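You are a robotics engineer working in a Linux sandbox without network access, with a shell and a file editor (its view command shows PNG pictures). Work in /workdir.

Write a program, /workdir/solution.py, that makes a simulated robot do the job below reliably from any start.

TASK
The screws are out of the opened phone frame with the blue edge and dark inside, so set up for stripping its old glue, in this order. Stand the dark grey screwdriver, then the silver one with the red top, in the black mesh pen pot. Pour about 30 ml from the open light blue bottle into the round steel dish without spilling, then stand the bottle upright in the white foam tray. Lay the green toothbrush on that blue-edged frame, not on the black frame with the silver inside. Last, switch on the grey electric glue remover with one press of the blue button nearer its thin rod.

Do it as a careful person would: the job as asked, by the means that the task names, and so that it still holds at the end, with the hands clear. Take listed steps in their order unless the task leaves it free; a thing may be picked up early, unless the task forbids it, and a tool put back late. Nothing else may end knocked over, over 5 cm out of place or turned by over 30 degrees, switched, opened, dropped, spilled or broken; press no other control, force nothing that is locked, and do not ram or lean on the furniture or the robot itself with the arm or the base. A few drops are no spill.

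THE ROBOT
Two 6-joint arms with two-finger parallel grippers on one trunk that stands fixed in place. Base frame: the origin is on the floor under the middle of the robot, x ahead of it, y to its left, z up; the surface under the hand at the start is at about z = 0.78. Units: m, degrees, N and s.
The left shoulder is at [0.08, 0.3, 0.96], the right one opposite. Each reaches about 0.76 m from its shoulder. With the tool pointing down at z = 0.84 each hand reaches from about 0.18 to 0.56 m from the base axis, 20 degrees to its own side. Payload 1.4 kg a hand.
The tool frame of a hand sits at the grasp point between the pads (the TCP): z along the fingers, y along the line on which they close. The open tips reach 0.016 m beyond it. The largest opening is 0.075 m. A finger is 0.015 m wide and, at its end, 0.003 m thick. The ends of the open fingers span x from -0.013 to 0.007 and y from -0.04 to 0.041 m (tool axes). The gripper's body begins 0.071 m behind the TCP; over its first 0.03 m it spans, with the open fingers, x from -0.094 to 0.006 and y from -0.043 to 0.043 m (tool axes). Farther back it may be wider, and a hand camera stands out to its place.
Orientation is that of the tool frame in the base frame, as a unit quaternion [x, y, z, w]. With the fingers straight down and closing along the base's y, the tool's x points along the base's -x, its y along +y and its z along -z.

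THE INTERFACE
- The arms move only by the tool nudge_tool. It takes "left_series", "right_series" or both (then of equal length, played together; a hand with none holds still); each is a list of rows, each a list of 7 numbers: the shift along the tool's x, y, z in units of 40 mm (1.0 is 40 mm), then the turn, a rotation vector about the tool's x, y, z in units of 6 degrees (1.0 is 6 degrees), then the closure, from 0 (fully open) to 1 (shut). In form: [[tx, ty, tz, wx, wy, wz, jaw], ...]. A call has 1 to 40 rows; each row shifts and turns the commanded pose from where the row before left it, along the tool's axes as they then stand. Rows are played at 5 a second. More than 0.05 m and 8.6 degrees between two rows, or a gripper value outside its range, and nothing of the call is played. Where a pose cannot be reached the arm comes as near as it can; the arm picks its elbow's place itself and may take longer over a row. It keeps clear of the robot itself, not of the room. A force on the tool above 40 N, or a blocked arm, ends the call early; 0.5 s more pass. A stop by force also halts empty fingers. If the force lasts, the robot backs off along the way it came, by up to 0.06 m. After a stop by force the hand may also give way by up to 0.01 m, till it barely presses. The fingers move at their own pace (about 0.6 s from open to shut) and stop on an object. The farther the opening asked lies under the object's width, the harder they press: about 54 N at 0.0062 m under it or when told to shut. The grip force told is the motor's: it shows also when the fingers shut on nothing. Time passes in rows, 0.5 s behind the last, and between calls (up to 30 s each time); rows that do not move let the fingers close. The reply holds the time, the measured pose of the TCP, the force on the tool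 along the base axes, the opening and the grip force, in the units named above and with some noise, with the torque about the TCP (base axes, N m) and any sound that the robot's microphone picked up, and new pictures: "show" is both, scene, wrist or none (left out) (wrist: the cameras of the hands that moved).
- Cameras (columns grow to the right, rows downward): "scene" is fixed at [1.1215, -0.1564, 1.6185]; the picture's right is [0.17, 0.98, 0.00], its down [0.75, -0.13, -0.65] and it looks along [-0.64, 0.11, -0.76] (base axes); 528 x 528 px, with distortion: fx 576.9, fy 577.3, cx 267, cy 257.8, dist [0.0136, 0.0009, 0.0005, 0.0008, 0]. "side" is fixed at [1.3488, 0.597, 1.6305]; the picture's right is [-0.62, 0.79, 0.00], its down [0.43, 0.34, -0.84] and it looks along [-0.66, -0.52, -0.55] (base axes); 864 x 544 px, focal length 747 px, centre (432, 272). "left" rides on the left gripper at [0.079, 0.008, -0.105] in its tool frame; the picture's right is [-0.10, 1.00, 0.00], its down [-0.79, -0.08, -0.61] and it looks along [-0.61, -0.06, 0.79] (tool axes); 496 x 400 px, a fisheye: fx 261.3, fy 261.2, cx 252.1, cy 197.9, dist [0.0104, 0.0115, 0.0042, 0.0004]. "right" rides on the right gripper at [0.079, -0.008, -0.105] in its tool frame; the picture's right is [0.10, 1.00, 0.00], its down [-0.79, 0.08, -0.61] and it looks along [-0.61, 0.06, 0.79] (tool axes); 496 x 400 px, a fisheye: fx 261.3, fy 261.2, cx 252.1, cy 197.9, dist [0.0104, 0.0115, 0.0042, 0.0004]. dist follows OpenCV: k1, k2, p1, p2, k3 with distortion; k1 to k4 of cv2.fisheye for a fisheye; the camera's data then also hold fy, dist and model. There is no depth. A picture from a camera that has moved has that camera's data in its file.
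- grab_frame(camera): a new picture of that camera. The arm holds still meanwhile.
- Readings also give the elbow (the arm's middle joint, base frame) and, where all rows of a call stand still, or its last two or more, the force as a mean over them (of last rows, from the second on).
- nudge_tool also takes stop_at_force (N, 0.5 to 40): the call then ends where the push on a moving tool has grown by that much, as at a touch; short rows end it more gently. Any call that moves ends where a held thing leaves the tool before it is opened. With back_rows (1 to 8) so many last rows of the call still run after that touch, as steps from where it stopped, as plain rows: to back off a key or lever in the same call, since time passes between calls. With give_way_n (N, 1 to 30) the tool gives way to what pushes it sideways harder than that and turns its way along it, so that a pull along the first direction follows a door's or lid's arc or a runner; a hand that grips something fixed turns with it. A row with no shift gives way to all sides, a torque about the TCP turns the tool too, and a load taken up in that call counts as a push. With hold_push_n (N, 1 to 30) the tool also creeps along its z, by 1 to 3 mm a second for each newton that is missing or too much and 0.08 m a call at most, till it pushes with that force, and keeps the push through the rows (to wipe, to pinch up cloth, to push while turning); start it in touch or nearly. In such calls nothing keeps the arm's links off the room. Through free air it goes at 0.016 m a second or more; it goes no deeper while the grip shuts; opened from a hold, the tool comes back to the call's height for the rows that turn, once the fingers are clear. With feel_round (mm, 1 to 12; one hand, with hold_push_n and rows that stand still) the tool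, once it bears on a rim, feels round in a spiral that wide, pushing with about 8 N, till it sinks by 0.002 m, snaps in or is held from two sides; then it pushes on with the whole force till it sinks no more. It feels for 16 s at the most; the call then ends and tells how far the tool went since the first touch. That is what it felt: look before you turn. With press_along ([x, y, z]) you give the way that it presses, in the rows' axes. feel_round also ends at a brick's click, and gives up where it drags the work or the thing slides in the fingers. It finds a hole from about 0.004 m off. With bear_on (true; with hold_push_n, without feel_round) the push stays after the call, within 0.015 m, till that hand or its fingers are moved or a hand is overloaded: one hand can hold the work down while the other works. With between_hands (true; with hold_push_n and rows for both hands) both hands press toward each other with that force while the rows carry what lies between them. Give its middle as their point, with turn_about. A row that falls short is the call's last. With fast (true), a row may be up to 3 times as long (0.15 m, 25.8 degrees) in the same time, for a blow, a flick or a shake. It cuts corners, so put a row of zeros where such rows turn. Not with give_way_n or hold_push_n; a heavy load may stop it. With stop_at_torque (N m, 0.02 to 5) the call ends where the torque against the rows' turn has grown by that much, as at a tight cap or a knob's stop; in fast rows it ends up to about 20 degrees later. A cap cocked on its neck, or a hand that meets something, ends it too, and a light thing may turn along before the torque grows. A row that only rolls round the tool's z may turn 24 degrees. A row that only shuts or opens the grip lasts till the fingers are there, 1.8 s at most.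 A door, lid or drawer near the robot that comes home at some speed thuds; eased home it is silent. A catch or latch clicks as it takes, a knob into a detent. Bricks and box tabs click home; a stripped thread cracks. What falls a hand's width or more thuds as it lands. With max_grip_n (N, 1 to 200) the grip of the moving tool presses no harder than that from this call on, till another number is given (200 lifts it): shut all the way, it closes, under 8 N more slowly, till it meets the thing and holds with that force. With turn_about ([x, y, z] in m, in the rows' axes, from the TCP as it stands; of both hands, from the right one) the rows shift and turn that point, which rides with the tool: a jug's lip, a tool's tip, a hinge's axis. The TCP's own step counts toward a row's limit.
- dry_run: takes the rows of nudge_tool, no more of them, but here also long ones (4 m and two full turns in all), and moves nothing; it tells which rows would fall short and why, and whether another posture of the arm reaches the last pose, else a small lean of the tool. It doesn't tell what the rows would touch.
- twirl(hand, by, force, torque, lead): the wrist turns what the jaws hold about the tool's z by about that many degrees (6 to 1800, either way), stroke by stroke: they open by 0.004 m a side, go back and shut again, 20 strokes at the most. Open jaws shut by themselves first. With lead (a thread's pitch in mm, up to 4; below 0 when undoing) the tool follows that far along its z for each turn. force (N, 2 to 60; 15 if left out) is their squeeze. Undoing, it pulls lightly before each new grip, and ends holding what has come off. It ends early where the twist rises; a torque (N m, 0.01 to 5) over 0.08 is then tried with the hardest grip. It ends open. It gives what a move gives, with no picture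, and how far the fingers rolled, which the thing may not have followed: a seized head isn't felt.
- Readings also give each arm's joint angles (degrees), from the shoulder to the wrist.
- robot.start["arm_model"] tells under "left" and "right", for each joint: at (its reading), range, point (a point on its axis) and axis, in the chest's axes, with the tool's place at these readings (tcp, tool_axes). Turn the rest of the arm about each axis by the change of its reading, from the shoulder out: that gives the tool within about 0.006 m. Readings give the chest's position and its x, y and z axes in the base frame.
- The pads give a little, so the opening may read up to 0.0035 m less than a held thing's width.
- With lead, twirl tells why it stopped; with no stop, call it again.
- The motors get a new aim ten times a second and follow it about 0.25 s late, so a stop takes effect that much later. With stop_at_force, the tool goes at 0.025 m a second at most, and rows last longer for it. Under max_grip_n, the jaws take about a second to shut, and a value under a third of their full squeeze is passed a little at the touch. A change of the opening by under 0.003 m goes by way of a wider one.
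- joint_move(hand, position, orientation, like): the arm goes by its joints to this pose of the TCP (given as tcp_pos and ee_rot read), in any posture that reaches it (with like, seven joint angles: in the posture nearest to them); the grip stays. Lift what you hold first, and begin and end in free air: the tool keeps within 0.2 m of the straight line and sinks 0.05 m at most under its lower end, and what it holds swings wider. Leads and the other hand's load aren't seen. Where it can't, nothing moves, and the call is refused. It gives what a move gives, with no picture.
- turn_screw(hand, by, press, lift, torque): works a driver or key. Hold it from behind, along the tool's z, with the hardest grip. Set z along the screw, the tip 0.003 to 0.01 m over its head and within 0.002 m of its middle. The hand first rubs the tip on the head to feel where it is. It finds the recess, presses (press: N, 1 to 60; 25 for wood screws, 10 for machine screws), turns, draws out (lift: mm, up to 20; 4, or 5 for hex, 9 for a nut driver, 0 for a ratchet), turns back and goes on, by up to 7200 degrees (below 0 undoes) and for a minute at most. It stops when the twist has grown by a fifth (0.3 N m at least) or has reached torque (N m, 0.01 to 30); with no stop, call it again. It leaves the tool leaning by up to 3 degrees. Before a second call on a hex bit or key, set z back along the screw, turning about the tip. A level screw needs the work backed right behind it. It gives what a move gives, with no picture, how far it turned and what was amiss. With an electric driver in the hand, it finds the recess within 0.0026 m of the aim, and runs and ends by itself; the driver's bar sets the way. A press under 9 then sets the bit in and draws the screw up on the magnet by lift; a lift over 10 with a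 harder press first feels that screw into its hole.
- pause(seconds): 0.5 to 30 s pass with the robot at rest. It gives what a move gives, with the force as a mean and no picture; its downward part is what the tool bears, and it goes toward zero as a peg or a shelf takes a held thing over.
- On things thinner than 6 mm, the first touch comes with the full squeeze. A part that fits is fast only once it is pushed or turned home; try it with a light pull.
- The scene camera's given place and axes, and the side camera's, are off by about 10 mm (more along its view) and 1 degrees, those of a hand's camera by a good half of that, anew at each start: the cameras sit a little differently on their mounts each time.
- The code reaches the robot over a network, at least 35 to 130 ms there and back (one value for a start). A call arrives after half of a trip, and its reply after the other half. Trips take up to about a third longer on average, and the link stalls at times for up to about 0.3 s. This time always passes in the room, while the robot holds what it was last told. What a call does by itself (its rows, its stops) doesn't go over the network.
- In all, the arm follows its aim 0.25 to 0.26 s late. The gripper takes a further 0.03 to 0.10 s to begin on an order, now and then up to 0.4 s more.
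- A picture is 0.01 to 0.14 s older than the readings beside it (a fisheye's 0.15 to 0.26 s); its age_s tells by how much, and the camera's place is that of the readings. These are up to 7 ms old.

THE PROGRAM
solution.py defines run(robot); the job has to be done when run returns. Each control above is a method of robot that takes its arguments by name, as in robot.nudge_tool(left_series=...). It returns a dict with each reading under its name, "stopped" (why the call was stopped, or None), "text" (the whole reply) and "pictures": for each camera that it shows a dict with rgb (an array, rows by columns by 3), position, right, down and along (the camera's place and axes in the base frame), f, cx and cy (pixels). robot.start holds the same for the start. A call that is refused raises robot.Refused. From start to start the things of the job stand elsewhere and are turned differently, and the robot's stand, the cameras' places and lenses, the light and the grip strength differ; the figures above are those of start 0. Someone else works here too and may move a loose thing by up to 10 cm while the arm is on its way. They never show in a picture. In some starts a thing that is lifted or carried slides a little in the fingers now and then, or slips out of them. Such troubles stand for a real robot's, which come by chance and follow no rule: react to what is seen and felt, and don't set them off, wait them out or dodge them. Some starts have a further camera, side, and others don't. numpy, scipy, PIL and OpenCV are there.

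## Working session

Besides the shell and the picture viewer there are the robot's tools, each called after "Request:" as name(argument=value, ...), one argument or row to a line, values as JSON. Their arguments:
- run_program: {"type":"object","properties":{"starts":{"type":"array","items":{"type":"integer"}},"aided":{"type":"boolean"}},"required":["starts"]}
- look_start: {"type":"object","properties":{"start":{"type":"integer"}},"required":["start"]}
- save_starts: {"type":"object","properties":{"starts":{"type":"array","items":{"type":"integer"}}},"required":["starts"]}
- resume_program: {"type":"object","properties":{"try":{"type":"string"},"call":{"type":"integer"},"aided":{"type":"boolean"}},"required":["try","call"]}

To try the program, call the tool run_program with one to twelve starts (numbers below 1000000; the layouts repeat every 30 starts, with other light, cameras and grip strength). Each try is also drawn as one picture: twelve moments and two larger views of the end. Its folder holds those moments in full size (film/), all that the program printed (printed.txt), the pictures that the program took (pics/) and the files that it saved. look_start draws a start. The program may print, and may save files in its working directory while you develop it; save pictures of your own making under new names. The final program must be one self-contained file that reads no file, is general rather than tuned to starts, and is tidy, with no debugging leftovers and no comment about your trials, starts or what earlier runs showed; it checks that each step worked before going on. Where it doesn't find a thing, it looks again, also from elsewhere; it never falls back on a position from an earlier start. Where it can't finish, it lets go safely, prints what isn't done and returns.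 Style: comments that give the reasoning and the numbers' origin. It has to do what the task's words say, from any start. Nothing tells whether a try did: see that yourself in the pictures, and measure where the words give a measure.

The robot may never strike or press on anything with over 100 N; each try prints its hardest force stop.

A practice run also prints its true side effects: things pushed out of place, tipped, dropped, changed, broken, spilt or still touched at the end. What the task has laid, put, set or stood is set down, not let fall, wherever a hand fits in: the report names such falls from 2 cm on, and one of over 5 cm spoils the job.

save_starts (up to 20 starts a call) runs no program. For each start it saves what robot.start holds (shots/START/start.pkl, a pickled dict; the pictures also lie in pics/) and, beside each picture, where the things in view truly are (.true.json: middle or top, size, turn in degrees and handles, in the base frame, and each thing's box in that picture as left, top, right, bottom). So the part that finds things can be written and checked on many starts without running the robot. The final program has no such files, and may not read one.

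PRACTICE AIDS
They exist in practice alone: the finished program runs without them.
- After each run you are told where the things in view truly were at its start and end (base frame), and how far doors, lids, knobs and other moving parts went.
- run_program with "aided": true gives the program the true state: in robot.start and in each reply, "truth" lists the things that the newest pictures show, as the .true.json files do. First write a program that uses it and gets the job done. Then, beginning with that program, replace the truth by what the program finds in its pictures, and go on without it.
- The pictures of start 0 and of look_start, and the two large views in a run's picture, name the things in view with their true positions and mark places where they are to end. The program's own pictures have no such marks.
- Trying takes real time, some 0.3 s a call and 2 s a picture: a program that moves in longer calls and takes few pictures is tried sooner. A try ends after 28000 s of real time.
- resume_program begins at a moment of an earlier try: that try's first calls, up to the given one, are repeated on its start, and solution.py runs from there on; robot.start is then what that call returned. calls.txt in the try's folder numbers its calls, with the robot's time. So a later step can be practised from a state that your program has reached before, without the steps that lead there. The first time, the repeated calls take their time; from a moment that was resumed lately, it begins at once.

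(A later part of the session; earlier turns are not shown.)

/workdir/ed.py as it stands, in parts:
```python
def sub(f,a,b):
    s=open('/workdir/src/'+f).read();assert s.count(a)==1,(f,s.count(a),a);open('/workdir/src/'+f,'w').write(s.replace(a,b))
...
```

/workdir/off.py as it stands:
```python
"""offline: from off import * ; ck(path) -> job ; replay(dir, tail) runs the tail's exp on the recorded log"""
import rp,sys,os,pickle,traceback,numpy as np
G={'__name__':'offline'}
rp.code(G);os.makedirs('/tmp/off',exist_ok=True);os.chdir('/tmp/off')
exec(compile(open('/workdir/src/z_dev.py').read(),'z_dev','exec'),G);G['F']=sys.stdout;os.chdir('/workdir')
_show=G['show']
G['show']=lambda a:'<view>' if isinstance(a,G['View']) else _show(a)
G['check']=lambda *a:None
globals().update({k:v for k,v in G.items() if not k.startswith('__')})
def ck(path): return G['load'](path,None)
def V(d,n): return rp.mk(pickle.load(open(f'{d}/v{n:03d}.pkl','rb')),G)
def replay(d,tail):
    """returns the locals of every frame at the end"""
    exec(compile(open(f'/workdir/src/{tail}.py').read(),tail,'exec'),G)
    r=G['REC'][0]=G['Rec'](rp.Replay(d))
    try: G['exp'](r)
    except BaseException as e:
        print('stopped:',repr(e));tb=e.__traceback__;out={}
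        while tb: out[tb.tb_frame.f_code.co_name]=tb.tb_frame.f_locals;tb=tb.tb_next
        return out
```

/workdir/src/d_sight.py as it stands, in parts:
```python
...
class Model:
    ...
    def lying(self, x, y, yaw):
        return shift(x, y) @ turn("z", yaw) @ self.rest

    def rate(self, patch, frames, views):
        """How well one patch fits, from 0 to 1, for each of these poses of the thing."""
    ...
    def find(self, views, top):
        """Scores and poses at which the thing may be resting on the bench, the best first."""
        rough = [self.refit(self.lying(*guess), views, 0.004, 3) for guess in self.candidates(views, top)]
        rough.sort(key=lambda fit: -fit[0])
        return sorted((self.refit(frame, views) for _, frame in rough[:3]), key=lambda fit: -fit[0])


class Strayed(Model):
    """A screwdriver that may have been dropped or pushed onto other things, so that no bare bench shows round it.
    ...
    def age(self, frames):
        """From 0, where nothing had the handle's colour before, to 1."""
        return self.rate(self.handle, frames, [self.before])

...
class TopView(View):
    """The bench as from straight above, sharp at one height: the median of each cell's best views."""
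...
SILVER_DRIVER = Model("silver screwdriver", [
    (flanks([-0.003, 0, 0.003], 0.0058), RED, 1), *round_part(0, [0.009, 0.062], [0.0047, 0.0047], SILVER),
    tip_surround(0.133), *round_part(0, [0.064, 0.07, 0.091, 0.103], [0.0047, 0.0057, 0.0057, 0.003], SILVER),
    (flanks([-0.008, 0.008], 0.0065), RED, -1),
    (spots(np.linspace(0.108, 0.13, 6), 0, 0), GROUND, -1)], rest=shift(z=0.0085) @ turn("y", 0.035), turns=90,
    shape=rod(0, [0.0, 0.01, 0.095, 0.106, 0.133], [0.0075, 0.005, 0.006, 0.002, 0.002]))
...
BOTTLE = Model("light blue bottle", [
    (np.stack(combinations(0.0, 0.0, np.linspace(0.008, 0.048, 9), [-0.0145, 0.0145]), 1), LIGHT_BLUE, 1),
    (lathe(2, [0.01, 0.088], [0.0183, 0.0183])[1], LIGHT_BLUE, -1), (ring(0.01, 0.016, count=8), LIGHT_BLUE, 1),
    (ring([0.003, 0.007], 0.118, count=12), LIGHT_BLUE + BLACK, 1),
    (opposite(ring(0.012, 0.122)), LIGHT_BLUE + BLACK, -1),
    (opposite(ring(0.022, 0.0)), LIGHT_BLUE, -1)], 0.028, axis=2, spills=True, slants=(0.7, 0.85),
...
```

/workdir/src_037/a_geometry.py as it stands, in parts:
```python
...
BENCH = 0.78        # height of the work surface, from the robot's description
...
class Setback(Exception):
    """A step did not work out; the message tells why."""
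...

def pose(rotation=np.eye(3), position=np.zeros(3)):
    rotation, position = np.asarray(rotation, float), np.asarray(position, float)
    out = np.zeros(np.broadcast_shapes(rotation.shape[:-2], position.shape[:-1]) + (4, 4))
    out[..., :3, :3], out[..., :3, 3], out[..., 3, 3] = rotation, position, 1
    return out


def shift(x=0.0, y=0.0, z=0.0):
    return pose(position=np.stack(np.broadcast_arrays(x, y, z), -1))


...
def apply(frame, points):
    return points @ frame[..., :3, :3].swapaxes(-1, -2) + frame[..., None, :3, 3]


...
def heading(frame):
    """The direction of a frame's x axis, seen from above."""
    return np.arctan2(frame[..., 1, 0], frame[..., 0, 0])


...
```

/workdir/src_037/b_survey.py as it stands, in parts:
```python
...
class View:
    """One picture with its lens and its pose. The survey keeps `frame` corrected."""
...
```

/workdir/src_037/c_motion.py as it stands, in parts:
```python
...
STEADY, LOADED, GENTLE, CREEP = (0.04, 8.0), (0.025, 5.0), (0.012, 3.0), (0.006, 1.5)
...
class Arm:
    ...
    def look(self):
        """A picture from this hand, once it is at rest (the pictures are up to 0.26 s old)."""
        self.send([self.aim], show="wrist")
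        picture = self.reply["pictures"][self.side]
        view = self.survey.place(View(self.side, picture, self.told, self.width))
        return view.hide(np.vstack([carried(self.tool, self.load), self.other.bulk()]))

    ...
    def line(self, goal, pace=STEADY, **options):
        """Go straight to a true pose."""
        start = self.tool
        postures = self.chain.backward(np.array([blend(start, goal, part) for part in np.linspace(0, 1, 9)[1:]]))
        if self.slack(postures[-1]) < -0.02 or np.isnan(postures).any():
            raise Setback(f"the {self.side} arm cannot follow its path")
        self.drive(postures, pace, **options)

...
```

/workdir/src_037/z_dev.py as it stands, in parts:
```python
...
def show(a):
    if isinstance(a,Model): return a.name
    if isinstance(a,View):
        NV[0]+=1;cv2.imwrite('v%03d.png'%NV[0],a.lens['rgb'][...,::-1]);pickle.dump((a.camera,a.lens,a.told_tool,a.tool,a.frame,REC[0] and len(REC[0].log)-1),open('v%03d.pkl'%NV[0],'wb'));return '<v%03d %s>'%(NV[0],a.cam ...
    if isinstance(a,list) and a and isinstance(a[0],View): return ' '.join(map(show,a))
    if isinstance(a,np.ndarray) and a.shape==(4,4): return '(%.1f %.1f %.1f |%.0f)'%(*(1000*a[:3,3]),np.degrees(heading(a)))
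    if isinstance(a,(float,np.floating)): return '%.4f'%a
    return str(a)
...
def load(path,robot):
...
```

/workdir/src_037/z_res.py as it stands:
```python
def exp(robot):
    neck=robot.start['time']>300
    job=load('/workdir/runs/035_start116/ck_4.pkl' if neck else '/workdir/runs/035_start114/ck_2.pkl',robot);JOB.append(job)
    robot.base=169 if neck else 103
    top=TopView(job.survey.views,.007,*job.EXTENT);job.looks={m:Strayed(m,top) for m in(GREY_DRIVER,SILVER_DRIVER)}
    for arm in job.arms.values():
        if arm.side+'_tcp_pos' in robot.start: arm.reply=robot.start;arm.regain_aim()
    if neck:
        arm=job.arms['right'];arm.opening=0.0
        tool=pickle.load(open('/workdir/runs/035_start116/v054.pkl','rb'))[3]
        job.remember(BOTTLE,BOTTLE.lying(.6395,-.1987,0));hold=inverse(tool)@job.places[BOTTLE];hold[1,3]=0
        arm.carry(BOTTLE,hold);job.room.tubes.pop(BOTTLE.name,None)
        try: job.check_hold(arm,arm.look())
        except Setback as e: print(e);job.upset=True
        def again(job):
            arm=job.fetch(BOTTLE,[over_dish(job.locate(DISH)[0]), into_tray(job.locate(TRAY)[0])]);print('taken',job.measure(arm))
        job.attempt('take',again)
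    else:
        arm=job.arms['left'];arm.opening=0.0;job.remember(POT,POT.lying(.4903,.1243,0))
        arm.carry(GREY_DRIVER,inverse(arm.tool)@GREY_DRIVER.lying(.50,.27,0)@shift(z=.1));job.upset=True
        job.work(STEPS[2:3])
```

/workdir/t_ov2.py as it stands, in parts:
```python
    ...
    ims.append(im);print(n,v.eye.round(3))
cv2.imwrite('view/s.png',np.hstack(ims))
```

View /workdir/runs/037_start157/film.png

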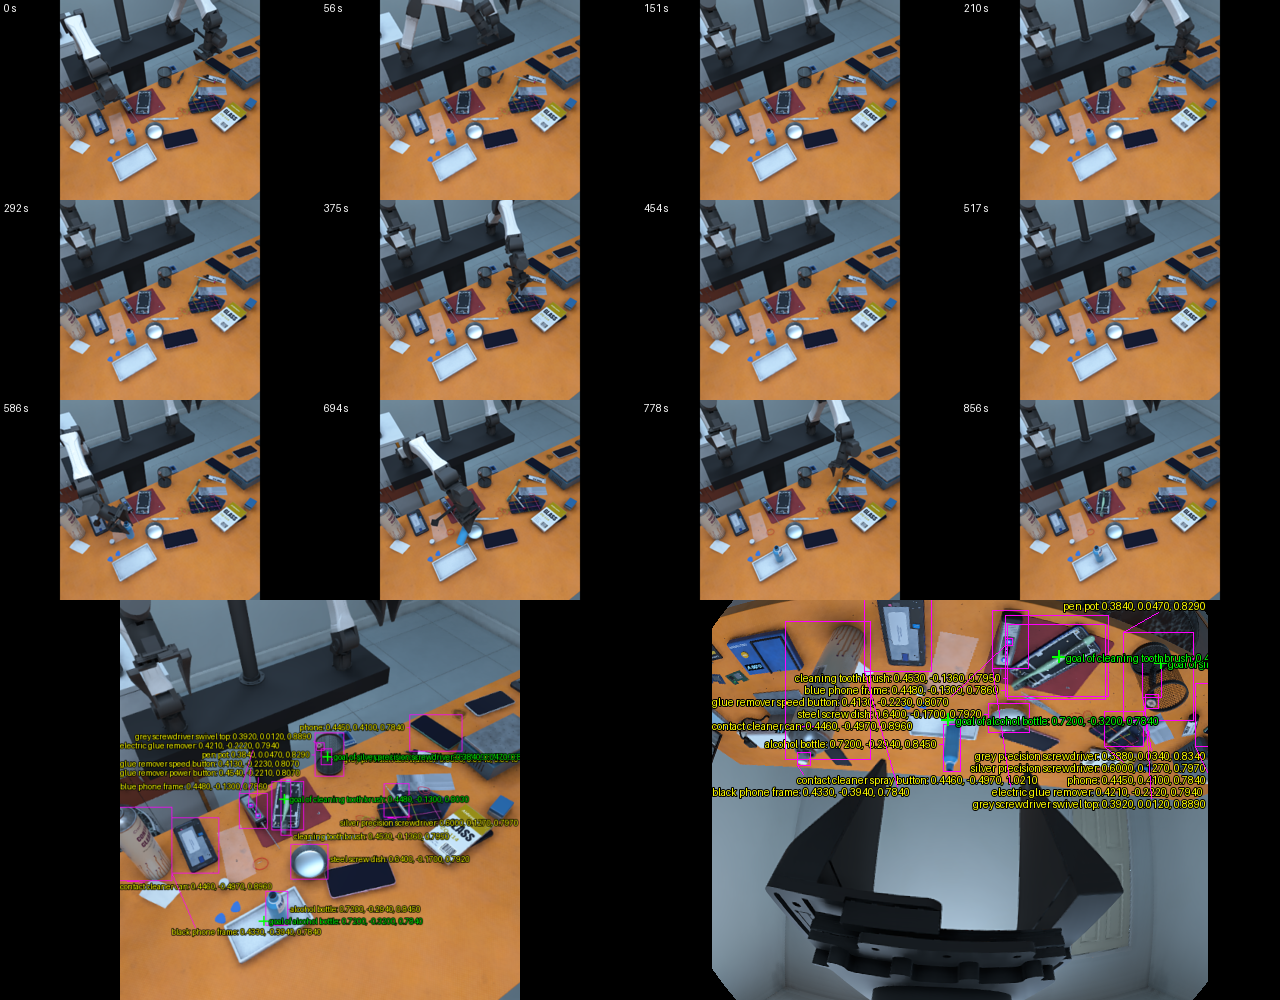

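```bash
cd /workdir; cat > t_157.py <<'EOF'
from off import *
import json,glob
G['note']=lambda *a:None
d='runs/037_start157/pics/'
def W(n):
    f=glob.glob(d+'%03d_*.png'%n)[0];j=json.load(open(f[:-4]+'.json'));j={k:(np.array(v) if isinstance(v,list) else v) for k,v in j.items()};j['rgb']=cv2.imread(f)[...,::-1].copy()
    v=View(f[:-4].split('_')[-1],j)
    v.frame=pose(np.c_[j['right'],j['down'],j['along']],j['position']);return v
job=ck('runs/035_start114/ck_2.pkl');top=TopView(job.survey.views,.007,*job.EXTENT);top.grid=top.grid+[0,-.05,0];F_=Strayed(SILVER_DRIVER,top)
ims=[]
for n in (159,165,195,203,234):
    v=W(n);ims.append(v.lens['rgb'][...,::-1])
    t=TopView([v],.015,(.5,0),(.75,.3));r=F_.find([v],t)[:1]
    for s,f in r: print(n,round(s,3),show(f),[round(float(F_.rate(p,f[None],[v])[0]),2) for p in F_.patches],round(float(F_.age(f[None])[0]),2))
cv2.imwrite('view/s.png',np.hstack([i[:300,60:440] for i in ims]))
EOF
timeout 60 python3 t_157.py
```

```text
159 0.918 (545.5 288.2 788.5 |-149) [0.98, 0.85, 0.9, 0.81, 0.93, 0.91, 0.65] 0.01
165 0.967 (543.6 289.5 788.5 |-149) [0.96, 0.96, 0.98, 0.95, 0.96, 0.94, 0.88] 0.01
195 0.809 (680.3 99.9 794.6 |179) [0.67, 0.79, 0.96, 0.88, 0.87, 0.75, 0.81] 0.13
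203 0.82 (681.0 112.0 788.5 |174) [0.87, 0.95, 0.93, 0.92, 0.93, 0.6, 0.38] 0.02
234 0.849 (682.4 110.7 788.5 |174) [0.79, 0.96, 0.94, 0.91, 0.91, 0.76, 0.31] 0.02
```

View /workdir/view/s.png

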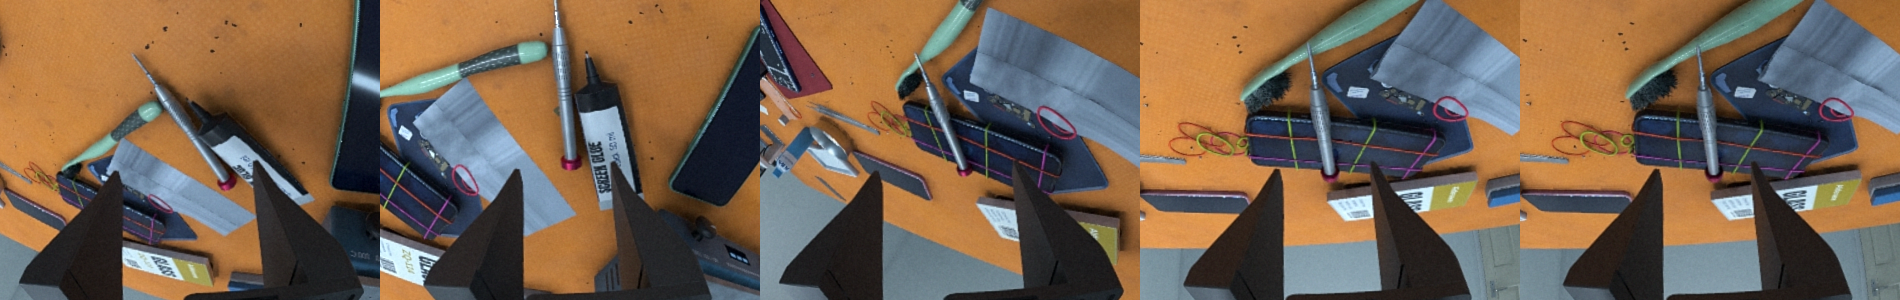

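```bash
cd /workdir && grep -n "class Strayed" -A75 d_sight.py && grep -n "class Pinch" -A95 g_ways.py
```

```text
grep: d_sight.py: No such file or directory
```

```bash
cd /workdir && grep -n "def take" -A95 h_hands.py && cat t_157.py
```

```text
grep: h_hands.py: No such file or directory
```

```bash
cd /workdir && cat build.sh ed.py; ls src; grep -n "class Strayed" -A75 src/d_sight.py && grep -n "class Pinch" -A95 src/g_ways.py
```

```text
#!/bin/bash
cd /workdir
if [ -n "$1" ]; then cat src/[a-y]_*.py src/z_dev.py src/$1.py > solution.py; else cat src/[a-y]_*.py | grep -v '#D$' > solution.py; fi
python3 -m py_compile solution.py
def sub(f,a,b):
    s=open('/workdir/src/'+f).read();assert s.count(a)==1,(f,s.count(a),a);open('/workdir/src/'+f,'w').write(s.replace(a,b))
def between(f,a,b,new):
    s=open('/workdir/src/'+f).read();i=s.index(a);j=s.index(b,i) if b else len(s);open('/workdir/src/'+f,'w').write(s[:i]+new+s[j:])
a_geometry.py
b_survey.py
c_motion.py
d_sight.py
e_gauge.py
f_cell.py
g_ways.py
h_hands.py
i_job.py
z_cal.py
z_dev.py
z_full.py
z_noside.py
z_p15.py
z_res.py
154:class Strayed(Model):
155-    """A screwdriver that may have been dropped or pushed onto other things, so that no bare bench shows round it.
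156-
157-    If the plain model does not fit, the handle has to be new there instead: not in the top view from `before`.
158-    """
159-
160-    def __init__(self, plain, before):
161-        # With no ground round the tip, it is the end of the cap's colour that fixes it lengthwise.
162-        behind = spots(plain.shape[0, 0] - plain.shape[0, 3] - np.array([0, 0.003]), [-0.005, 0, 0.005], 0)
163-        patches = [patch for patch in plain.patches if patch[1] is not GROUND] + [(behind, plain.patches[0][1], -1)]
164-        super().__init__(plain.name, patches, rest=shift(z=-BENCH) @ plain.rest, turns=plain.turns)
165-        self.plain, self.before = plain, before
166-        self.handle = max((patch for patch in self.patches if patch[2] > 0), key=lambda patch: len(patch[0]))
167-
168-    def age(self, frames):
169-        """From 0, where nothing had the handle's colour before, to 1."""
170-        return self.rate(self.handle, frames, [self.before])
171-
172-    def score(self, frames, views):
173-        return super().score(frames, views) - 0.6 * (self.age(frames) - 0.5).clip(0)
174-
175-    def sift(self, cells, views, top, budget):
176-        guesses = super().sift(cells, views, top, budget)
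177-        return guesses[self.age(self.lying(*guesses.T[:3])) < 0.7] if len(guesses) else guesses
178-
179-    def candidates(self, views, top):
180-        return self.plain.candidates(views, top) + super().candidates(views, top)
181-
182-    def refit(self, frame, views, spread=0.002, rounds=7):
183-        plain, ends = self.plain.refit(frame, views, spread, rounds), self.plain.shape[[0, -1], :3]
184-        if plain[0] > 0.75:   # which takes bare bench all round
185-            return plain
186-
187-        def posed(x, y, yaw, head, tip):
188-            """Either end may lie higher than on the bench."""
189-            slope = np.arctan2(abs(head) - abs(tip), ends[1, 0] - ends[0, 0])
190-            return shift(z=abs(head) + np.sin(slope) * ends[0, 0]) @ self.lying(x, y, yaw) @ turn("y", slope)
191-        # One picture cannot tell heights, so they stay; more can, and the small things here are about 10 mm thick.
192-        lifts = [apply(frame, ends)[:, 2] - apply(self.rest, ends)[:, 2]] + [(0.01, 0), (0, 0.01)] * (len(views) > 1)
193-        fits = [self.fit(posed, np.r_[frame[:2, 3], heading(frame), lift],
194-                         [2 * spread, 2 * spread, 12 * spread, 0.003, 0.003], views, rounds) for lift in lifts]
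195-        return max(plain, *((score, posed(*numbers)) for score, numbers in fits), key=lambda fit: fit[0])
196-
197-
198-class TopView(View):
199-    """The bench as from straight above, sharp at one height: the median of each cell's best views."""
200-
201-    CELL = 0.0015
202-
203-    def __init__(self, views, level, low, high):
204-        self.grid = plan_grid(*(np.arange(low[k], high[k], self.CELL) for k in (0, 1)), BENCH + level)
205-        self.frame = shift(x=2.0, z=1000.0)   # a hair toward the scene camera, so that outlines agree with it
206-        self.tones = np.concatenate([self.median(views, strip) for strip in np.array_split(self.grid, 16)])
207-        ground = cv2.erode(self.shows(GROUND).astype(np.uint8), np.ones((9, 9)))
208-        self.on_bench = np.zeros(ground.shape, np.uint8)
209-        if ground.any():
210-            cv2.fillConvexPoly(self.on_bench, cv2.convexHull(cv2.findNonZero(ground)), 1)
211-        self.on_bench = cv2.dilate(self.on_bench, np.ones((31, 31))) > 0
212-
213-    @staticmethod
214-    def median(views, cells):
215-        seen = np.array([view.sample(view.tones, cells.astype(np.float32)) for view in views])
216-        weights = seen[..., 3] * [view.detail(cells) for view in views]
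217-        seen = np.take_along_axis(seen, np.argsort(-weights, 0)[:5, ..., None], 0)
218-        count = (seen[..., 3] > 0.99).sum(0)
219-        seen = np.sort(np.where(seen[..., 3:] > 0.99, seen, 9), 0)
220-        tones = np.take_along_axis(seen, np.maximum(count - 1, 0)[None, ..., None] // 2, 0)[0]
221-        tones[..., 3] = count > 0
222-        return tones
223-
224-    def pixels(self, points):
225-        return ((points - self.grid[0, 0]) / self.CELL)[..., 1::-1]
226-
227-    def detail(self, points):
228-        return np.ones(points.shape[:-1])
229-
28:class Pinch:
29-    """Across a slim thing, with the hand tilted along it and the fingertips 1 mm over the bench."""
30-
31-    def __init__(self, along, width, most_tilt):
32-        self.along, self.width, self.bounds = along, width, [(-min(most_tilt, 0.6), most_tilt), (0, 1)]
33-
34-    def tools(self, frame, tilt, flip):
35-        middle = (frame @ shift(x=self.along))[..., :3, 3]
36-        # Where the thing's axis crosses a finger's two edges, from the corner at the straight one.
37-        # The tip is 10 mm wide and the other edge slants by 0.59.
38-        up = middle[..., 2] - BENCH - 0.001 + 0.01 * np.minimum(np.sin(tilt), 0)
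39-        ends = up * np.tan(tilt), (up - 0.01 * np.sin(tilt)) * np.tan(tilt - 0.59) - 0.01 * np.cos(tilt)
40-        return (pose(position=middle) @ turn("z", heading(frame) + np.pi * np.round(flip))
41-                @ shift(x=np.mean(ends, 0), z=-up) @ turn("y", -tilt) @ DOWN @ shift(x=-FINGER_EDGE, z=-TIP))
42-
43-    def fingers(self, frame, views):
44-        """The opening and the sideways shift that fit between the thing and its neighbours."""
45-        half, edges = self.width / 2, []
46-        steps = half + np.arange(0.004, 0.024, 0.001)
47-        for sign in (-1, 1):
48-            points = apply(frame, plan_grid(self.along + np.array([-0.006, 0, 0.006]), sign * steps, 0))
49-            bare = np.max([view.sample(view.shows(GROUND), points).mean(0) for view in views], 0) > 0.5
50-            free = steps[np.argmin(np.r_[bare[:-1], False])]
51-            # The fingertip is 4 mm thick; it goes midway, but 3 to 9 mm from the thing.
52-            edges.append(sign * np.clip((half + free - 0.004) / 2, half + 0.003, half + 0.009))
53-        return edges[1] - edges[0], np.mean(edges)
54-
55-
56-class Clasp:
57-    """Round the bottle's body, slanting down from any side.
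58-
59-    The grip is above its centre of mass, so that its weight tends to turn it back upright if it slides.
60-    """
61-
62-    width, bounds = 0.0365, [(-np.pi, np.pi), (0.8, 1.2), (0.06, 0.078)]
63-
64-    def tools(self, frame, side, tilt, height):
65-        return (pose(position=frame[..., :3, 3]) @ turn("z", side) @ shift(z=height) @ turn("y", -tilt)
66-                @ DOWN @ shift(x=0.002, z=0.003))
67-
68-    def fingers(self, _frame, _views):
69-        """The bottle stands free, so the hand opens fully and needs no shift."""
70-        return FULL_OPEN, 0.0
71-
72-
73-# The screwdrivers are held at or just below their caps, so that their tips reach the pot's floor
74-# while the fingers are at its rim. To be turned round on the bench they are held in the middle.
75-GRASPS = {GREY_DRIVER: Pinch(-0.059, 0.0175, 0.75), SILVER_DRIVER: Pinch(0.026, 0.0094, 0.45),
76-          TOOTHBRUSH: Pinch(0.0, 0.015, 0.75), BOTTLE: Clasp()}
77-TURNING_GRASPS = {GREY_DRIVER: Pinch(0.005, 0.013, 0.6), SILVER_DRIVER: Pinch(0.05, 0.0094, 0.6)}
78-
79-
80-def standing(pot, model, direction, lean, spin, back, aside):
81-    """A screwdriver with its tip just over the pot's floor (4 mm thick), leaning toward `direction`."""
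82-    return (pose(position=pot[:3, 3]) @ turn("z", direction) @ shift(-back, aside, 0.006) @ turn("y", lean)
83-            @ turn("z", spin) @ turn("y", np.pi / 2) @ shift(x=-model.shape[-1, 0]))
84-
85-
86-def into_pot(pot, model):
87-    """Leaning a little, so that the hand stays outside the rim. The tip goes in midway, where it has most room."""
88-    def frames(*numbers):
89-        direction, lean, spin, back, aside = (np.asarray(number)[..., None] for number in numbers)
90-        rise = np.array([1, 0.25, 0])
91-        return shift(z=0.115 * rise) @ standing(pot, model, direction, lean, spin, back * (1 - rise), aside)
92-    aside = 0.0 if model is GREY_DRIVER else 0.022   # the second one goes beside the first
93-    return frames, [(-np.pi, np.pi), (0.2, 0.4), (-np.pi, np.pi), (0.005, 0.028), (-aside, aside)]
94-
95-
96-def onto_frame(frame):
97-    """Middle on middle and lengthwise, either way round; the frame's top is 11 mm over the bench."""
98-    def frames(flip, askew):
99-        laid = frame @ turn("z", np.pi * np.round(flip) + askew) @ shift(z=0.011 + 0.007)
100-        return laid[..., None, :, :] @ shift(z=np.array([0.04, 0]))
101-    return frames, [(0, 1), (-0.08, 0.08)]
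102-
103-
104-def into_tray(tray):
105-    """Upright near the tray's middle; its floor is 4 mm over the bench."""
106-    def frames(along, spin):
107-        return (tray @ shift(x=along, z=0.003) @ turn("z", spin))[..., None, :, :] @ shift(z=np.array([0.05, 0]))
108-    return frames, [(-0.025, 0.025), (-np.pi, np.pi)]
109-
110-
111-def onto_bench(places):
112-    """Down onto one of these resting poses."""
113-    def frames(number):
114-        return shift(z=np.array([0.05, 0])) @ places[np.asarray(number).astype(int)][..., None, :, :]
115-    return frames, [(0, len(places) - 0.01)]
116-
117-
118-def over_dish(dish):
119-    """Tilting about the lip, which stays 10 mm short of the dish's middle and as low as it can."""
120-    def frames(direction, spin, more_spin, height, tilts=(ENTRY_TILT, 65, 80, 96)):
121-        direction, spin, more_spin, height = (np.asarray(v)[..., None] for v in (direction, spin, more_spin, height))
122-        tilts = np.radians(tilts)
123-        # The foot stays 55 mm over the bench: the dish is 25 mm high and the arm may sag by 16 mm.
```

```bash
cd /workdir && grep -n "def take" -A105 src/h_hands.py && cat t_157.py
```

```text
34:    def take_stock(self):
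35-        views = self.survey.views
36-        tops = {level: TopView(views, level, *self.EXTENT) for level in {model.level for model in THINGS}}
37-        for model in THINGS:
38-            for _, frame in model.find(views, tops[model.level])[:1]:
39-                self.remember(model, frame)
40-        self.looks = {model: Strayed(model, tops[model.level]) for model in (GREY_DRIVER, SILVER_DRIVER)}
41-
42-    def guesses(self, model):
43-        """Where to look for a thing: where it was last, then what new and ever wider looks suggest."""
44-        if model in self.places:
45-            yield self.places[model]
46-        for wider in (0, 3):
47-            views = []
48-            for arm in self.arms.values():
49-                if wider and not arm.thing:
50-                    views += self.look_round(arm, wider)
51-                self.park(arm)
52-            views += self.watch()
53-            for score, frame in self.look(model).find(views, TopView(views, model.level, *self.EXTENT))[:2]:
54-                note("guess", model, score, frame)  #D
55-                if score > 0.45:
56-                    yield frame
57-
58-    def nearby(self, model, guess, views, reach=0.16):
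59-        """The best score and pose at the guess, or else within `reach` of it."""
60-        model = self.look(model)
61-        fits = [model.refit(guess, views, 0.003)]
62-        if fits[0][0] < self.SURE:
63-            top = TopView(views, model.level, guess[:2, 3] - reach - 0.04, guess[:2, 3] + reach + 0.04)
64-            fits += [fit for fit in model.find(views, top) if apart(fit[1], guess) < reach]
65-        return max(fits, key=lambda fit: fit[0])
66-
67-    def inspect(self, model, guess):
68-        """A thing's score and pose in two new close pictures of the guess, and those pictures."""
69-        middle, views = apply(guess, model.shape[:, :3]).mean(0), []
70-        if model.tube:
71-            self.room.tubes["guess"] = guess[:2, 3], *model.tube
72-        for slant in model.slants:
73-            views.append(self.peek(middle, slant, far=0.25 if model in (POT, BOTTLE) else 0.19, avoid=views))
74-        score, frame = self.nearby(model, guess, views)
75-        note("locate", model, score, frame, views)  #D
76-        return score, frame, views
77-
78-    def locate(self, model):
79-        """Where a thing is now, and the close pictures that show it."""
80-        def inspections():
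81-            for guess in self.guesses(model):
82-                for _ in range(3):
83-                    score, frame, views = self.inspect(model, guess)
84-                    if apart(frame, guess) < 0.02:   # off to the side, half of it may be out of sight
85-                        yield score, frame, views
86-                    if score < self.SURE:   # it may have been moved, perhaps between the two pictures
87-                        score, frame = self.nearby(model, guess, views[-1:] + self.watch())
88-                    note("moved?", model, score, frame)  #D
89-                    if score < 0.6:
90-                        break
91-                    guess = frame
92-
93-        # Poor light or the dark floor behind the bench's edge can leave no more than a fair likeness. That
94-        # will do at the thing's last place, and within a shove of it if the whole bench has nothing better.
95-        best = 0, None
96-        for score, frame, views in inspections():
97-            moved = apart(frame, self.places[model]) if model in self.places else 0.1
98-            if score > (self.FAIR if moved < 0.012 else self.SURE):
99-                break
100-            best = max(best, (score * (moved < 0.12), frame), key=lambda fit: fit[0])
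101-        else:
102-            score, frame, views = self.inspect(model, best[1]) if best[0] > self.FAIR else (0, None, None)
103-            if score and apart(frame, best[1]) > 0.02:
104-                score = 0
105-        self.room.tubes.pop("guess", None)
106-        if score < self.FAIR:
107-            raise Lost(f"the {model.name} is not to be found")
108-        self.remember(model, frame)
109-        return frame, views
110-
111-    def still_there(self, model, views, within=0.009):
112-        score, frame = self.look(model).refit(self.places[model], views, 0.003)
113-        note("there?", model, score, drift(frame, self.places[model]), views)  #D
114-        return score > 0.57 and drift(frame, self.places[model]) < within
115-
116-    def check_neighbours(self, arm, *others):
117-        """Before a hand goes down: make sure that no tall thing, but for the `others`, has been moved into its way."""
118-        here = arm.tool
119-        for model in {POT, BOTTLE}.intersection(self.places).difference(others):
120-            before = self.places[model]
121-            if apart(here @ shift(z=-0.08), before) < 0.32:
122-                score, frame = self.nearby(model, before, self.watch(), 0.115)   # things are moved by 10 cm at most
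123-                note("near", model, apart(here @ shift(z=-0.08), before), score, apart(frame, before))  #D
124-                if score > 0.62 and apart(frame, before) > 0.02:
125-                    if apart(self.locate(model)[0], before) > 0.01:
126-                        raise Setback(f"the {model.name} has been moved")
127-                    self.park(arm.other)
128-                    arm.travel(here)
129-
130-    def free_places(self, model):
131-        """Resting poses on the bare bench, with 25 mm of room all round."""
132-        top = TopView(self.watch(), 0.0, *self.EXTENT)
133-        parts, _ = ndimage.label(top.shows(BARE) == 0)
134-        bare = (parts == 0) | (np.bincount(parts.ravel())[parts] < 12)   # specks of dirt do not count
135-        room = ndimage.distance_transform_edt(bare, sampling=top.CELL).astype(np.float32)
136-        cells = top.grid[::12, ::12][room[::12, ::12] > 0.025]
137-        cell, yaw = combinations(np.arange(len(cells)), np.arange(16) * np.pi / 8)
138-        places = model.lying(*cells[cell, :2].T, yaw)
139-        if len(places):
--
218:    def take(self, arm, tool, model, grasp, views):
219-        """Grasp a thing that has just been located in these views, and lift it."""
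220-        frame = self.places[model]
221-        opening, aside = grasp.fingers(frame, views)
222-        hold = inverse(tool) @ frame
223-        self.park(arm.other)
224-        arm.opening = max(opening, 0.05)
225-        arm.travel(tool @ shift(z=-HOVER))
226-        self.check_neighbours(arm, model)
227-        view = arm.look()
228-        score, seen = self.look(model).refit(frame, [view], 0.004)
229-        note("hover", model, score, seen, drift(seen, frame), view)  #D
230-        # This picture is taken in nearly the posture of the grasp, so it has the last word sideways. Along its
231-        # line of sight it can be 2 cm off: there the earlier ones stand, and the fixed cameras settle a doubt.
232-        if score < 0.6 or (drift(seen, frame) > 0.015 and not self.still_there(model, self.watch())):
233-            raise Setback(f"the {model.name} is no longer where it was")
234-        across = tool[:3, 1] * ((seen @ inverse(hold) - tool)[:3, 3] @ tool[:3, 1])
235-        frame = pose(position=across) @ frame
236-        tool = pose(position=across + aside * frame[:3, 1]) @ tool
237-        arm.opening = opening
238-        arm.line(tool @ shift(z=-0.025))
239-        arm.settle(tool @ shift(z=-0.02), 0.002)
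240-        miss = arm.settle(tool)
241-        note("down", model, miss, arm.tool)  #D
242-        if miss > 0.005:
243-            raise Setback(f"something is in the way of the fingers at the {model.name}")
244-        arm.grip(0.0)
245-        note("shut", model, arm.width, arm.look())  #D
246-        if not grasp.width - 0.0055 < arm.width < grasp.width + 0.004:   # the pads give by up to 3.5 mm
247-            raise Setback(f"the fingers did not close on the {model.name}")
248-        # The pads centre the thing and square it, so only its place between them is in question.
249-        actual = inverse(arm.tool) @ frame
250-        swing = turn("y", rotvec(actual @ inverse(hold))[1])
251-        arm.carry(model, pose((swing @ hold)[:3, :3], actual[:3, 3] * [1, 0, 1]))
252-        self.room.tubes.pop(model.name, None)
253-        arm.line(lifted(model, arm.tool), GENTLE)
254-        self.check_hold(arm, arm.look())
255-
256-    def check_hold(self, arm, view):
257-        """Make sure that the thing is still in the hand; returns whether it lies there as before."""
258-        model = arm.thing
259-        note("hold", model, arm.width, view, arm.hold)  #D
260-        if arm.width < 0.003:
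261-            raise Setback(f"the {model.name} has slipped out of the fingers")
262-        if model is TOOTHBRUSH:   # it is held in the middle, so its weight cannot swing it
263-            return True
264-        if model is BOTTLE:
265-            height = inverse(arm.hold)[2, 3]
266-            if height < 0.1 and arm.width < 0.03:   # the body is 36 mm wide; the neck is 17 mm, and ends 120 mm up
267-                hanging = arm.hold @ shift(z=height - 0.12)
268-                arm.carry(model, bottle_slide(view, hanging) @ hanging)
269-                raise Setback("the bottle has slipped, and hangs by its neck")
270-            slide = bottle_slide(view, arm.hold)
271-        else:
272-            slide = driver_slide(model, [view, *self.overview()], arm.hold)
273-        if alike(slide, np.eye(4), 0.004, 0.07):   # three times the fits' scatter
274-            return True
275-        arm.carry(model, slide @ arm.hold)
276-        return False
277-
278-    # -- putting down
279-
280-    def approach(self, arm, way_to, target, numbers=None):
281-        """Bring the held thing to where its way to the target begins; returns that way and its numbers.
282-
283-        On the way there the target may be moved or the thing may slide, so both are looked at again.
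284-        """
285-        confirmed = target is None
286-        for _ in range(5):
287-            way = way_to(self.places.get(target))
288-            self.park(arm.other)
289-            numbers = self.plan_way(arm, way, numbers)
290-            entry = way[0](*numbers)[0] @ inverse(arm.hold)
291-            arm.travel(entry)
292-            self.check_neighbours(arm, arm.thing, target)
293-            arm.settle(entry, 0.003)
294-            view = arm.look()
295-            if not self.check_hold(arm, view):
296-                continue
297-            if confirmed or self.still_there(target, [view, *self.watch()]):
298-                return way[0], numbers
299-            before = self.places[target]
300-            confirmed = drift(self.locate(target)[0], before) < 0.005   # then the arm only hid it
301-        raise Setback(f"the {arm.thing.name} cannot be lined up with its place")
302-
303-    @staticmethod
304-    def feel_way(arm, start, end):
305-        """Go three quarters of the way into the pot by stages, as a tip that catches there would push it over."""
306-        for part in np.linspace(0, 0.75, 8)[1:]:
307-            arm.line(blend(start, end, part), GENTLE)
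308-            note("stage", part, apart(arm.tool, blend(start, end, part)))  #D
309-            if apart(arm.tool, blend(start, end, part)) > 0.012:   # a free hand trails by 8 mm at most
310-                arm.line(start, GENTLE)
311-                raise Setback(f"the {arm.thing.name} has caught on something in the pot")
312-
313-    def deliver(self, arm, way_to, target=None):
314-        """Put the held thing down and withdraw; returns the pose in which it was let go."""
315-        model = arm.thing
316-        frames, numbers = self.approach(arm, way_to, target)
317-        run = frames(*numbers) @ inverse(arm.hold)
318-        if target is POT:
319-            self.feel_way(arm, run[0], run[-1])
320-        arm.line(blend(run[-1], run[0], 0.008 / apart(run[-1], run[0])), GENTLE)
321-        miss = arm.settle(run[-1], 0.0015)
322-        view = arm.look()  #D
323-        note("put", model, miss, arm.width, view)  #D
from off import *
import json,glob
G['note']=lambda *a:None
d='runs/037_start157/pics/'
def W(n):
    f=glob.glob(d+'%03d_*.png'%n)[0];j=json.load(open(f[:-4]+'.json'));j={k:(np.array(v) if isinstance(v,list) else v) for k,v in j.items()};j['rgb']=cv2.imread(f)[...,::-1].copy()
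    v=View(f[:-4].split('_')[-1],j)
    v.frame=pose(np.c_[j['right'],j['down'],j['along']],j['position']);return v
job=ck('runs/035_start114/ck_2.pkl');top=TopView(job.survey.views,.007,*job.EXTENT);top.grid=top.grid+[0,-.05,0];F_=Strayed(SILVER_DRIVER,top)
ims=[]
for n in (159,165,195,203,234):
    v=W(n);ims.append(v.lens['rgb'][...,::-1])
    t=TopView([v],.015,(.5,0),(.75,.3));r=F_.find([v],t)[:1]
    for s,f in r: print(n,round(s,3),show(f),[round(float(F_.rate(p,f[None],[v])[0]),2) for p in F_.patches],round(float(F_.age(f[None])[0]),2))
cv2.imwrite('view/s.png',np.hstack([i[:300,60:440] for i in ims]))
```

```bash
cd /workdir && grep -n "def settle" -A24 src/c_motion.py src/f_cell.py; grep -n "slipped\|arm.thing = \|self.thing = \|self.looks\|def recover\|except " src/[a-i]_*.py; grep -n "def recover\|def attempt\|def insist\|def let_go" -A32 src/i_job.py src/h_hands.py | cut -c1-170 | head -120
```

```text
src/c_motion.py:304:    def settle(self, goal, within=0.001):
src/c_motion.py-305-        """The soft joints stop some millimetres short; aim beyond the goal until the hand is there."""
src/c_motion.py-306-        wanted, offsets = self.chain.backward(goal), self.survey.offsets[self.side]
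src/c_motion.py-307-        for _ in range(5):
src/c_motion.py-308-            aim = self.chain.backward(self.aim) + 0.85 * (wanted - self.chain.backward(self.tool))
src/c_motion.py-309-            # Friction and sag make up 13 mm and 2.2 degrees at most; a longer lead would be pressing on something.
src/c_motion.py-310-            pressing = not alike(self.chain.forward(aim), self.chain.forward(wanted - offsets), 0.016, 0.05)
src/c_motion.py-311-            if pressing or apart(self.tool, goal) < within:
src/c_motion.py-312-                break
src/c_motion.py-313-            self.drive([aim + offsets], GENTLE)
src/c_motion.py-314-        return apart(self.tool, goal)
src/c_motion.py-315-
src/c_motion.py-316-    def travel(self, goal):
src/c_motion.py-317-        """Go to a true pose by a path of postures that keeps clear of everything."""
src/c_motion.py-318-        start, end = self.q, self.chain.backward(goal)
src/c_motion.py-319-        if self.slack(end) < 0:
src/c_motion.py-320-            raise Setback(f"the {self.side} arm cannot reach its goal")
src/c_motion.py-321-        ends = self.gap(np.array([start, end]) + self.sag)
src/c_motion.py-322-        steepest = max(SAFE_TILT, self.lean(self.tool), self.lean(goal)) + 1
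src/c_motion.py-323-
src/c_motion.py-324-        def berth(a, b):
src/c_motion.py-325-            """The least gap on an edge; leaving and arriving at a tight spot does not count."""
src/c_motion.py-326-            run = np.linspace(a, b, 3 + int(abs(b - a).max() / 0.04))
src/c_motion.py-327-            gaps, tools = self.gap(run + self.sag), self.chain.forward(run)
src/c_motion.py-328-            if self.slack(run[1:]).min() < -0.02 or self.lean(tools).max() > steepest:
src/c_motion.py:269:        except self.robot.Refused:
src/h_hands.py:17:        self.looks = {}   # model -> the one to seek it by, where that differs
src/h_hands.py:23:        return self.looks.get(model, model)
src/h_hands.py:40:        self.looks = {model: Strayed(model, tops[model.level]) for model in (GREY_DRIVER, SILVER_DRIVER)}
src/h_hands.py:261:            raise Setback(f"the {model.name} has slipped out of the fingers")
src/h_hands.py:269:                raise Setback("the bottle has slipped, and hangs by its neck")
src/h_hands.py:336:    def recover(self):
src/h_hands.py:341:                # It has slipped out, and is somewhere below the hand. It gets a wide berth till it is found.
src/h_hands.py:354:                except Setback:
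src/i_job.py:21:        """Bring a thing to its place, unless it has been let go or has slipped there already, and see that it is."""
src/i_job.py:243:            except (Setback, self.robot.Refused, *BREAKDOWNS) as trouble:
src/i_job.py:233:    def attempt(self, task, step):
src/i_job.py-234-        """Try a step up to five times. After a setback it begins again, from what is then seen."""
src/i_job.py-235-        searches = 0
src/i_job.py-236-        for _ in range(5):
src/i_job.py-237-            try:
src/i_job.py-238-                if self.upset:
src/i_job.py-239-                    self.recover()
src/i_job.py-240-                self.upset = False
src/i_job.py-241-                step(self)
src/i_job.py-242-                return True
src/i_job.py-243-            except (Setback, self.robot.Refused, *BREAKDOWNS) as trouble:
src/i_job.py-244-                print(f"Could not {task}: {trouble}.")
src/i_job.py-245-                note("SETBACK", trouble, traceback.format_exc() * isinstance(trouble, BREAKDOWNS))  #D
src/i_job.py-246-                self.upset = True
src/i_job.py-247-                searches += isinstance(trouble, Lost)
src/i_job.py-248-                if searches == 2:   # a third search of the whole bench would show nothing new
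src/i_job.py-249-                    break
src/i_job.py-250-        return False
src/i_job.py-251-
src/i_job.py-252-    def work(self, steps):
src/i_job.py-253-        """Do the steps in their order. None needs the one before it, but all need the preparations."""
src/i_job.py-254-        done = []
src/i_job.py-255-        for task, step in steps:
src/i_job.py-256-            check(self, str(STEPS.index((task, step))))  #D
src/i_job.py-257-            if self.attempt(task, step):
src/i_job.py-258-                done.append(task)
src/i_job.py-259-            elif not self.places:
src/i_job.py-260-                break
src/i_job.py-261-        self.attempt("take the hands away", Job.recover)
src/i_job.py-262-        for task, _ in steps:
src/i_job.py-263-            print("Done:" if task in done else "Not done:", task)
src/i_job.py-264-
src/i_job.py-265-
--
src/h_hands.py:336:    def recover(self):
src/h_hands.py-337-        """After a setback: put down whatever is held, on a free place, and take both hands away."""
src/h_hands.py-338-        for arm in self.arms.values():
src/h_hands.py-339-            model = arm.thing
src/h_hands.py-340-            if model and arm.width < 0.003:
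src/h_hands.py-341-                # It has slipped out, and is somewhere below the hand. It gets a wide berth till it is found.
src/h_hands.py-342-                frame = self.released[model] = arm.tool @ arm.hold
src/h_hands.py-343-                self.places[model] = model.lying(*frame[:2, 3], heading(frame))
src/h_hands.py-344-                if model.tube:
src/h_hands.py-345-                    self.room.tubes[model.name] = frame[:2, 3], model.tube[0] + 0.03, model.tube[1], 1.0
src/h_hands.py-346-                arm.carry(None)
src/h_hands.py-347-            elif not model and arm.width < FULL_OPEN - 0.01:
src/h_hands.py-348-                arm.grip(arm.width + 0.01)
src/h_hands.py-349-            if arm.tool[2, 3] < BENCH + 0.13:
src/h_hands.py-350-                # A load is lifted; empty fingers are drawn back along themselves, off whatever lies between them.
src/h_hands.py-351-                up, back = (0.04, 0.0) if arm.thing else (0.01, 0.04)
src/h_hands.py-352-                try:
src/h_hands.py-353-                    arm.line(shift(z=up) @ arm.tool @ shift(z=-back), GENTLE)
src/h_hands.py-354-                except Setback:
src/h_hands.py-355-                    pass   # the way to the rest pose is planned from wherever the hand is
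src/h_hands.py-356-            self.park(arm)
src/h_hands.py-357-        for arm in self.arms.values():
src/h_hands.py-358-            model = arm.thing
src/h_hands.py-359-            if model:
src/h_hands.py-360-                way = onto_bench(np.array([self.places[model], *self.free_places(model)]))
src/h_hands.py-361-                self.remember(model, self.deliver(arm, lambda _: way))
src/h_hands.py-362-                self.park(arm)
```

```bash
cd /workdir && grep -n "def line" -A22 src/c_motion.py; grep -n "^class Model" -A22 src/d_sight.py
PYTHONPATH=. python3 - <<'E'
from ed import *
sub('d_sight.py','''        if plain[0] > 0.75:   # which takes bare bench all round
''','''        if plain[0] > 0.75 and not self.fallen:   # that takes bare bench all round, or something as pale
''')
sub('d_sight.py','''        lifts = [apply(frame, ends)[:, 2] - apply(self.rest, ends)[:, 2]] + [(0.01, 0), (0, 0.01)] * (len(views) > 1)
''','''        lifts = [apply(frame, ends)[:, 2] - apply(self.rest, ends)[:, 2]]
        if len(views) > 1:
            lifts += [(0.01, 0), (0, 0.01), (0.01, 0.01)]
''')
sub('h_hands.py','''                self.places[model] = model.lying(*frame[:2, 3], heading(frame))
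                if model.tube:
''','''                self.places[model] = model.lying(*frame[:2, 3], heading(frame))
                self.look(model).fallen = True
                if model.tube:
''')
sub('h_hands.py','''        if miss > 0.005:
            raise Setback(f"something is in the way of the fingers at the {model.name}")
''','''        if 0.005 < miss < 0.016 and self.look(model).fallen and model is not BOTTLE:
            # It may have landed on something flat, which the fingertips have now met: they ease off and close there.
            arm.line(arm.tool, GENTLE)
        elif miss > 0.005:
            raise Setback(f"something is in the way of the fingers at the {model.name}")
''')
sub('g_ways.py','''            free = steps[np.argmin(np.r_[bare[:-1], False])]
''','''            bare |= (frame @ shift(x=self.along))[2, 3] > BENCH + 0.012   # then it lies on top of its neighbours
            free = steps[np.argmin(np.r_[bare[:-1], False])]
''')
E
ls runs/037_start157/ ; cat runs/037_start157/printed.txt
```

```text
296:    def line(self, goal, pace=STEADY, **options):
297-        """Go straight to a true pose."""
298-        start = self.tool
299-        postures = self.chain.backward(np.array([blend(start, goal, part) for part in np.linspace(0, 1, 9)[1:]]))
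300-        if self.slack(postures[-1]) < -0.02 or np.isnan(postures).any():
301-            raise Setback(f"the {self.side} arm cannot follow its path")
302-        self.drive(postures, pace, **options)
303-
304-    def settle(self, goal, within=0.001):
305-        """The soft joints stop some millimetres short; aim beyond the goal until the hand is there."""
306-        wanted, offsets = self.chain.backward(goal), self.survey.offsets[self.side]
307-        for _ in range(5):
308-            aim = self.chain.backward(self.aim) + 0.85 * (wanted - self.chain.backward(self.tool))
309-            # Friction and sag make up 13 mm and 2.2 degrees at most; a longer lead would be pressing on something.
310-            pressing = not alike(self.chain.forward(aim), self.chain.forward(wanted - offsets), 0.016, 0.05)
311-            if pressing or apart(self.tool, goal) < within:
312-                break
313-            self.drive([aim + offsets], GENTLE)
314-        return apart(self.tool, goal)
315-
316-    def travel(self, goal):
317-        """Go to a true pose by a path of postures that keeps clear of everything."""
318-        start, end = self.q, self.chain.backward(goal)
53:class Model:
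54-    """A kind of thing. Its look is made of patches that have a colour (+1) or must not have it (-1).
55-
56-    The first patch surrounds the model's origin, or the point `level` above it; the search starts
57-    there and tries so many `turns`. A thing to be carried has a `shape`, and a tall one a `tube`.
58-    It is best seen from the two `slants` (radians off the vertical).
59-    """
60-
61-    def __init__(self, name, patches, level=0.007, rest=np.eye(4), axis=0, turns=1,
62-                 shape=np.zeros((1, 4)), tube=None, spills=False, slants=(0.0, 0.6)):
63-        self.name, self.patches, self.level, self.axis, self.turns = name, patches, level, axis, turns
64-        self.shape, self.tube, self.spills, self.slants = shape, tube, spills, slants
65-        self.rest = shift(z=BENCH) @ rest   # its pose when it rests on the bench at the base's origin
66-
67-    def lying(self, x, y, yaw):
68-        return shift(x, y) @ turn("z", yaw) @ self.rest
69-
70-    def rate(self, patch, frames, views):
71-        """How well one patch fits, from 0 to 1, for each of these poses of the thing."""
72-        points, shade, sign = patch
73-        layers, points = len(points) if points.ndim == 3 else 1, points.reshape(-1, 4)
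74-        centres = apply(frames, points[:, :3]).astype(np.float32)
75-        total = weights = 0
calls.txt
film
film.png
pics
printed.txt
solution.py
Could not stand the silver screwdriver in the pen pot: the left arm did not finish its move (stopped in row 16 (left hand): the held thing left the tool; the commanded pose is now the measured one).
Could not stand the silver screwdriver in the pen pot: something is in the way of the fingers at the silver screwdriver.
Could not stand the silver screwdriver in the pen pot: the silver screwdriver is no longer where it was.
Could not stand the silver screwdriver in the pen pot: the silver screwdriver is no longer where it was.
Could not stand the silver screwdriver in the pen pot: the silver screwdriver is no longer where it was.
The dish holds about 32 ml.
Done: get to know the bench
Done: find the things
Done: stand the dark grey screwdriver in the pen pot
Not done: stand the silver screwdriver in the pen pot
Done: pour 30 ml into the steel dish
Done: stand the bottle in the foam tray
Done: lay the toothbrush on the blue-edged frame
Done: switch on the glue remover
```

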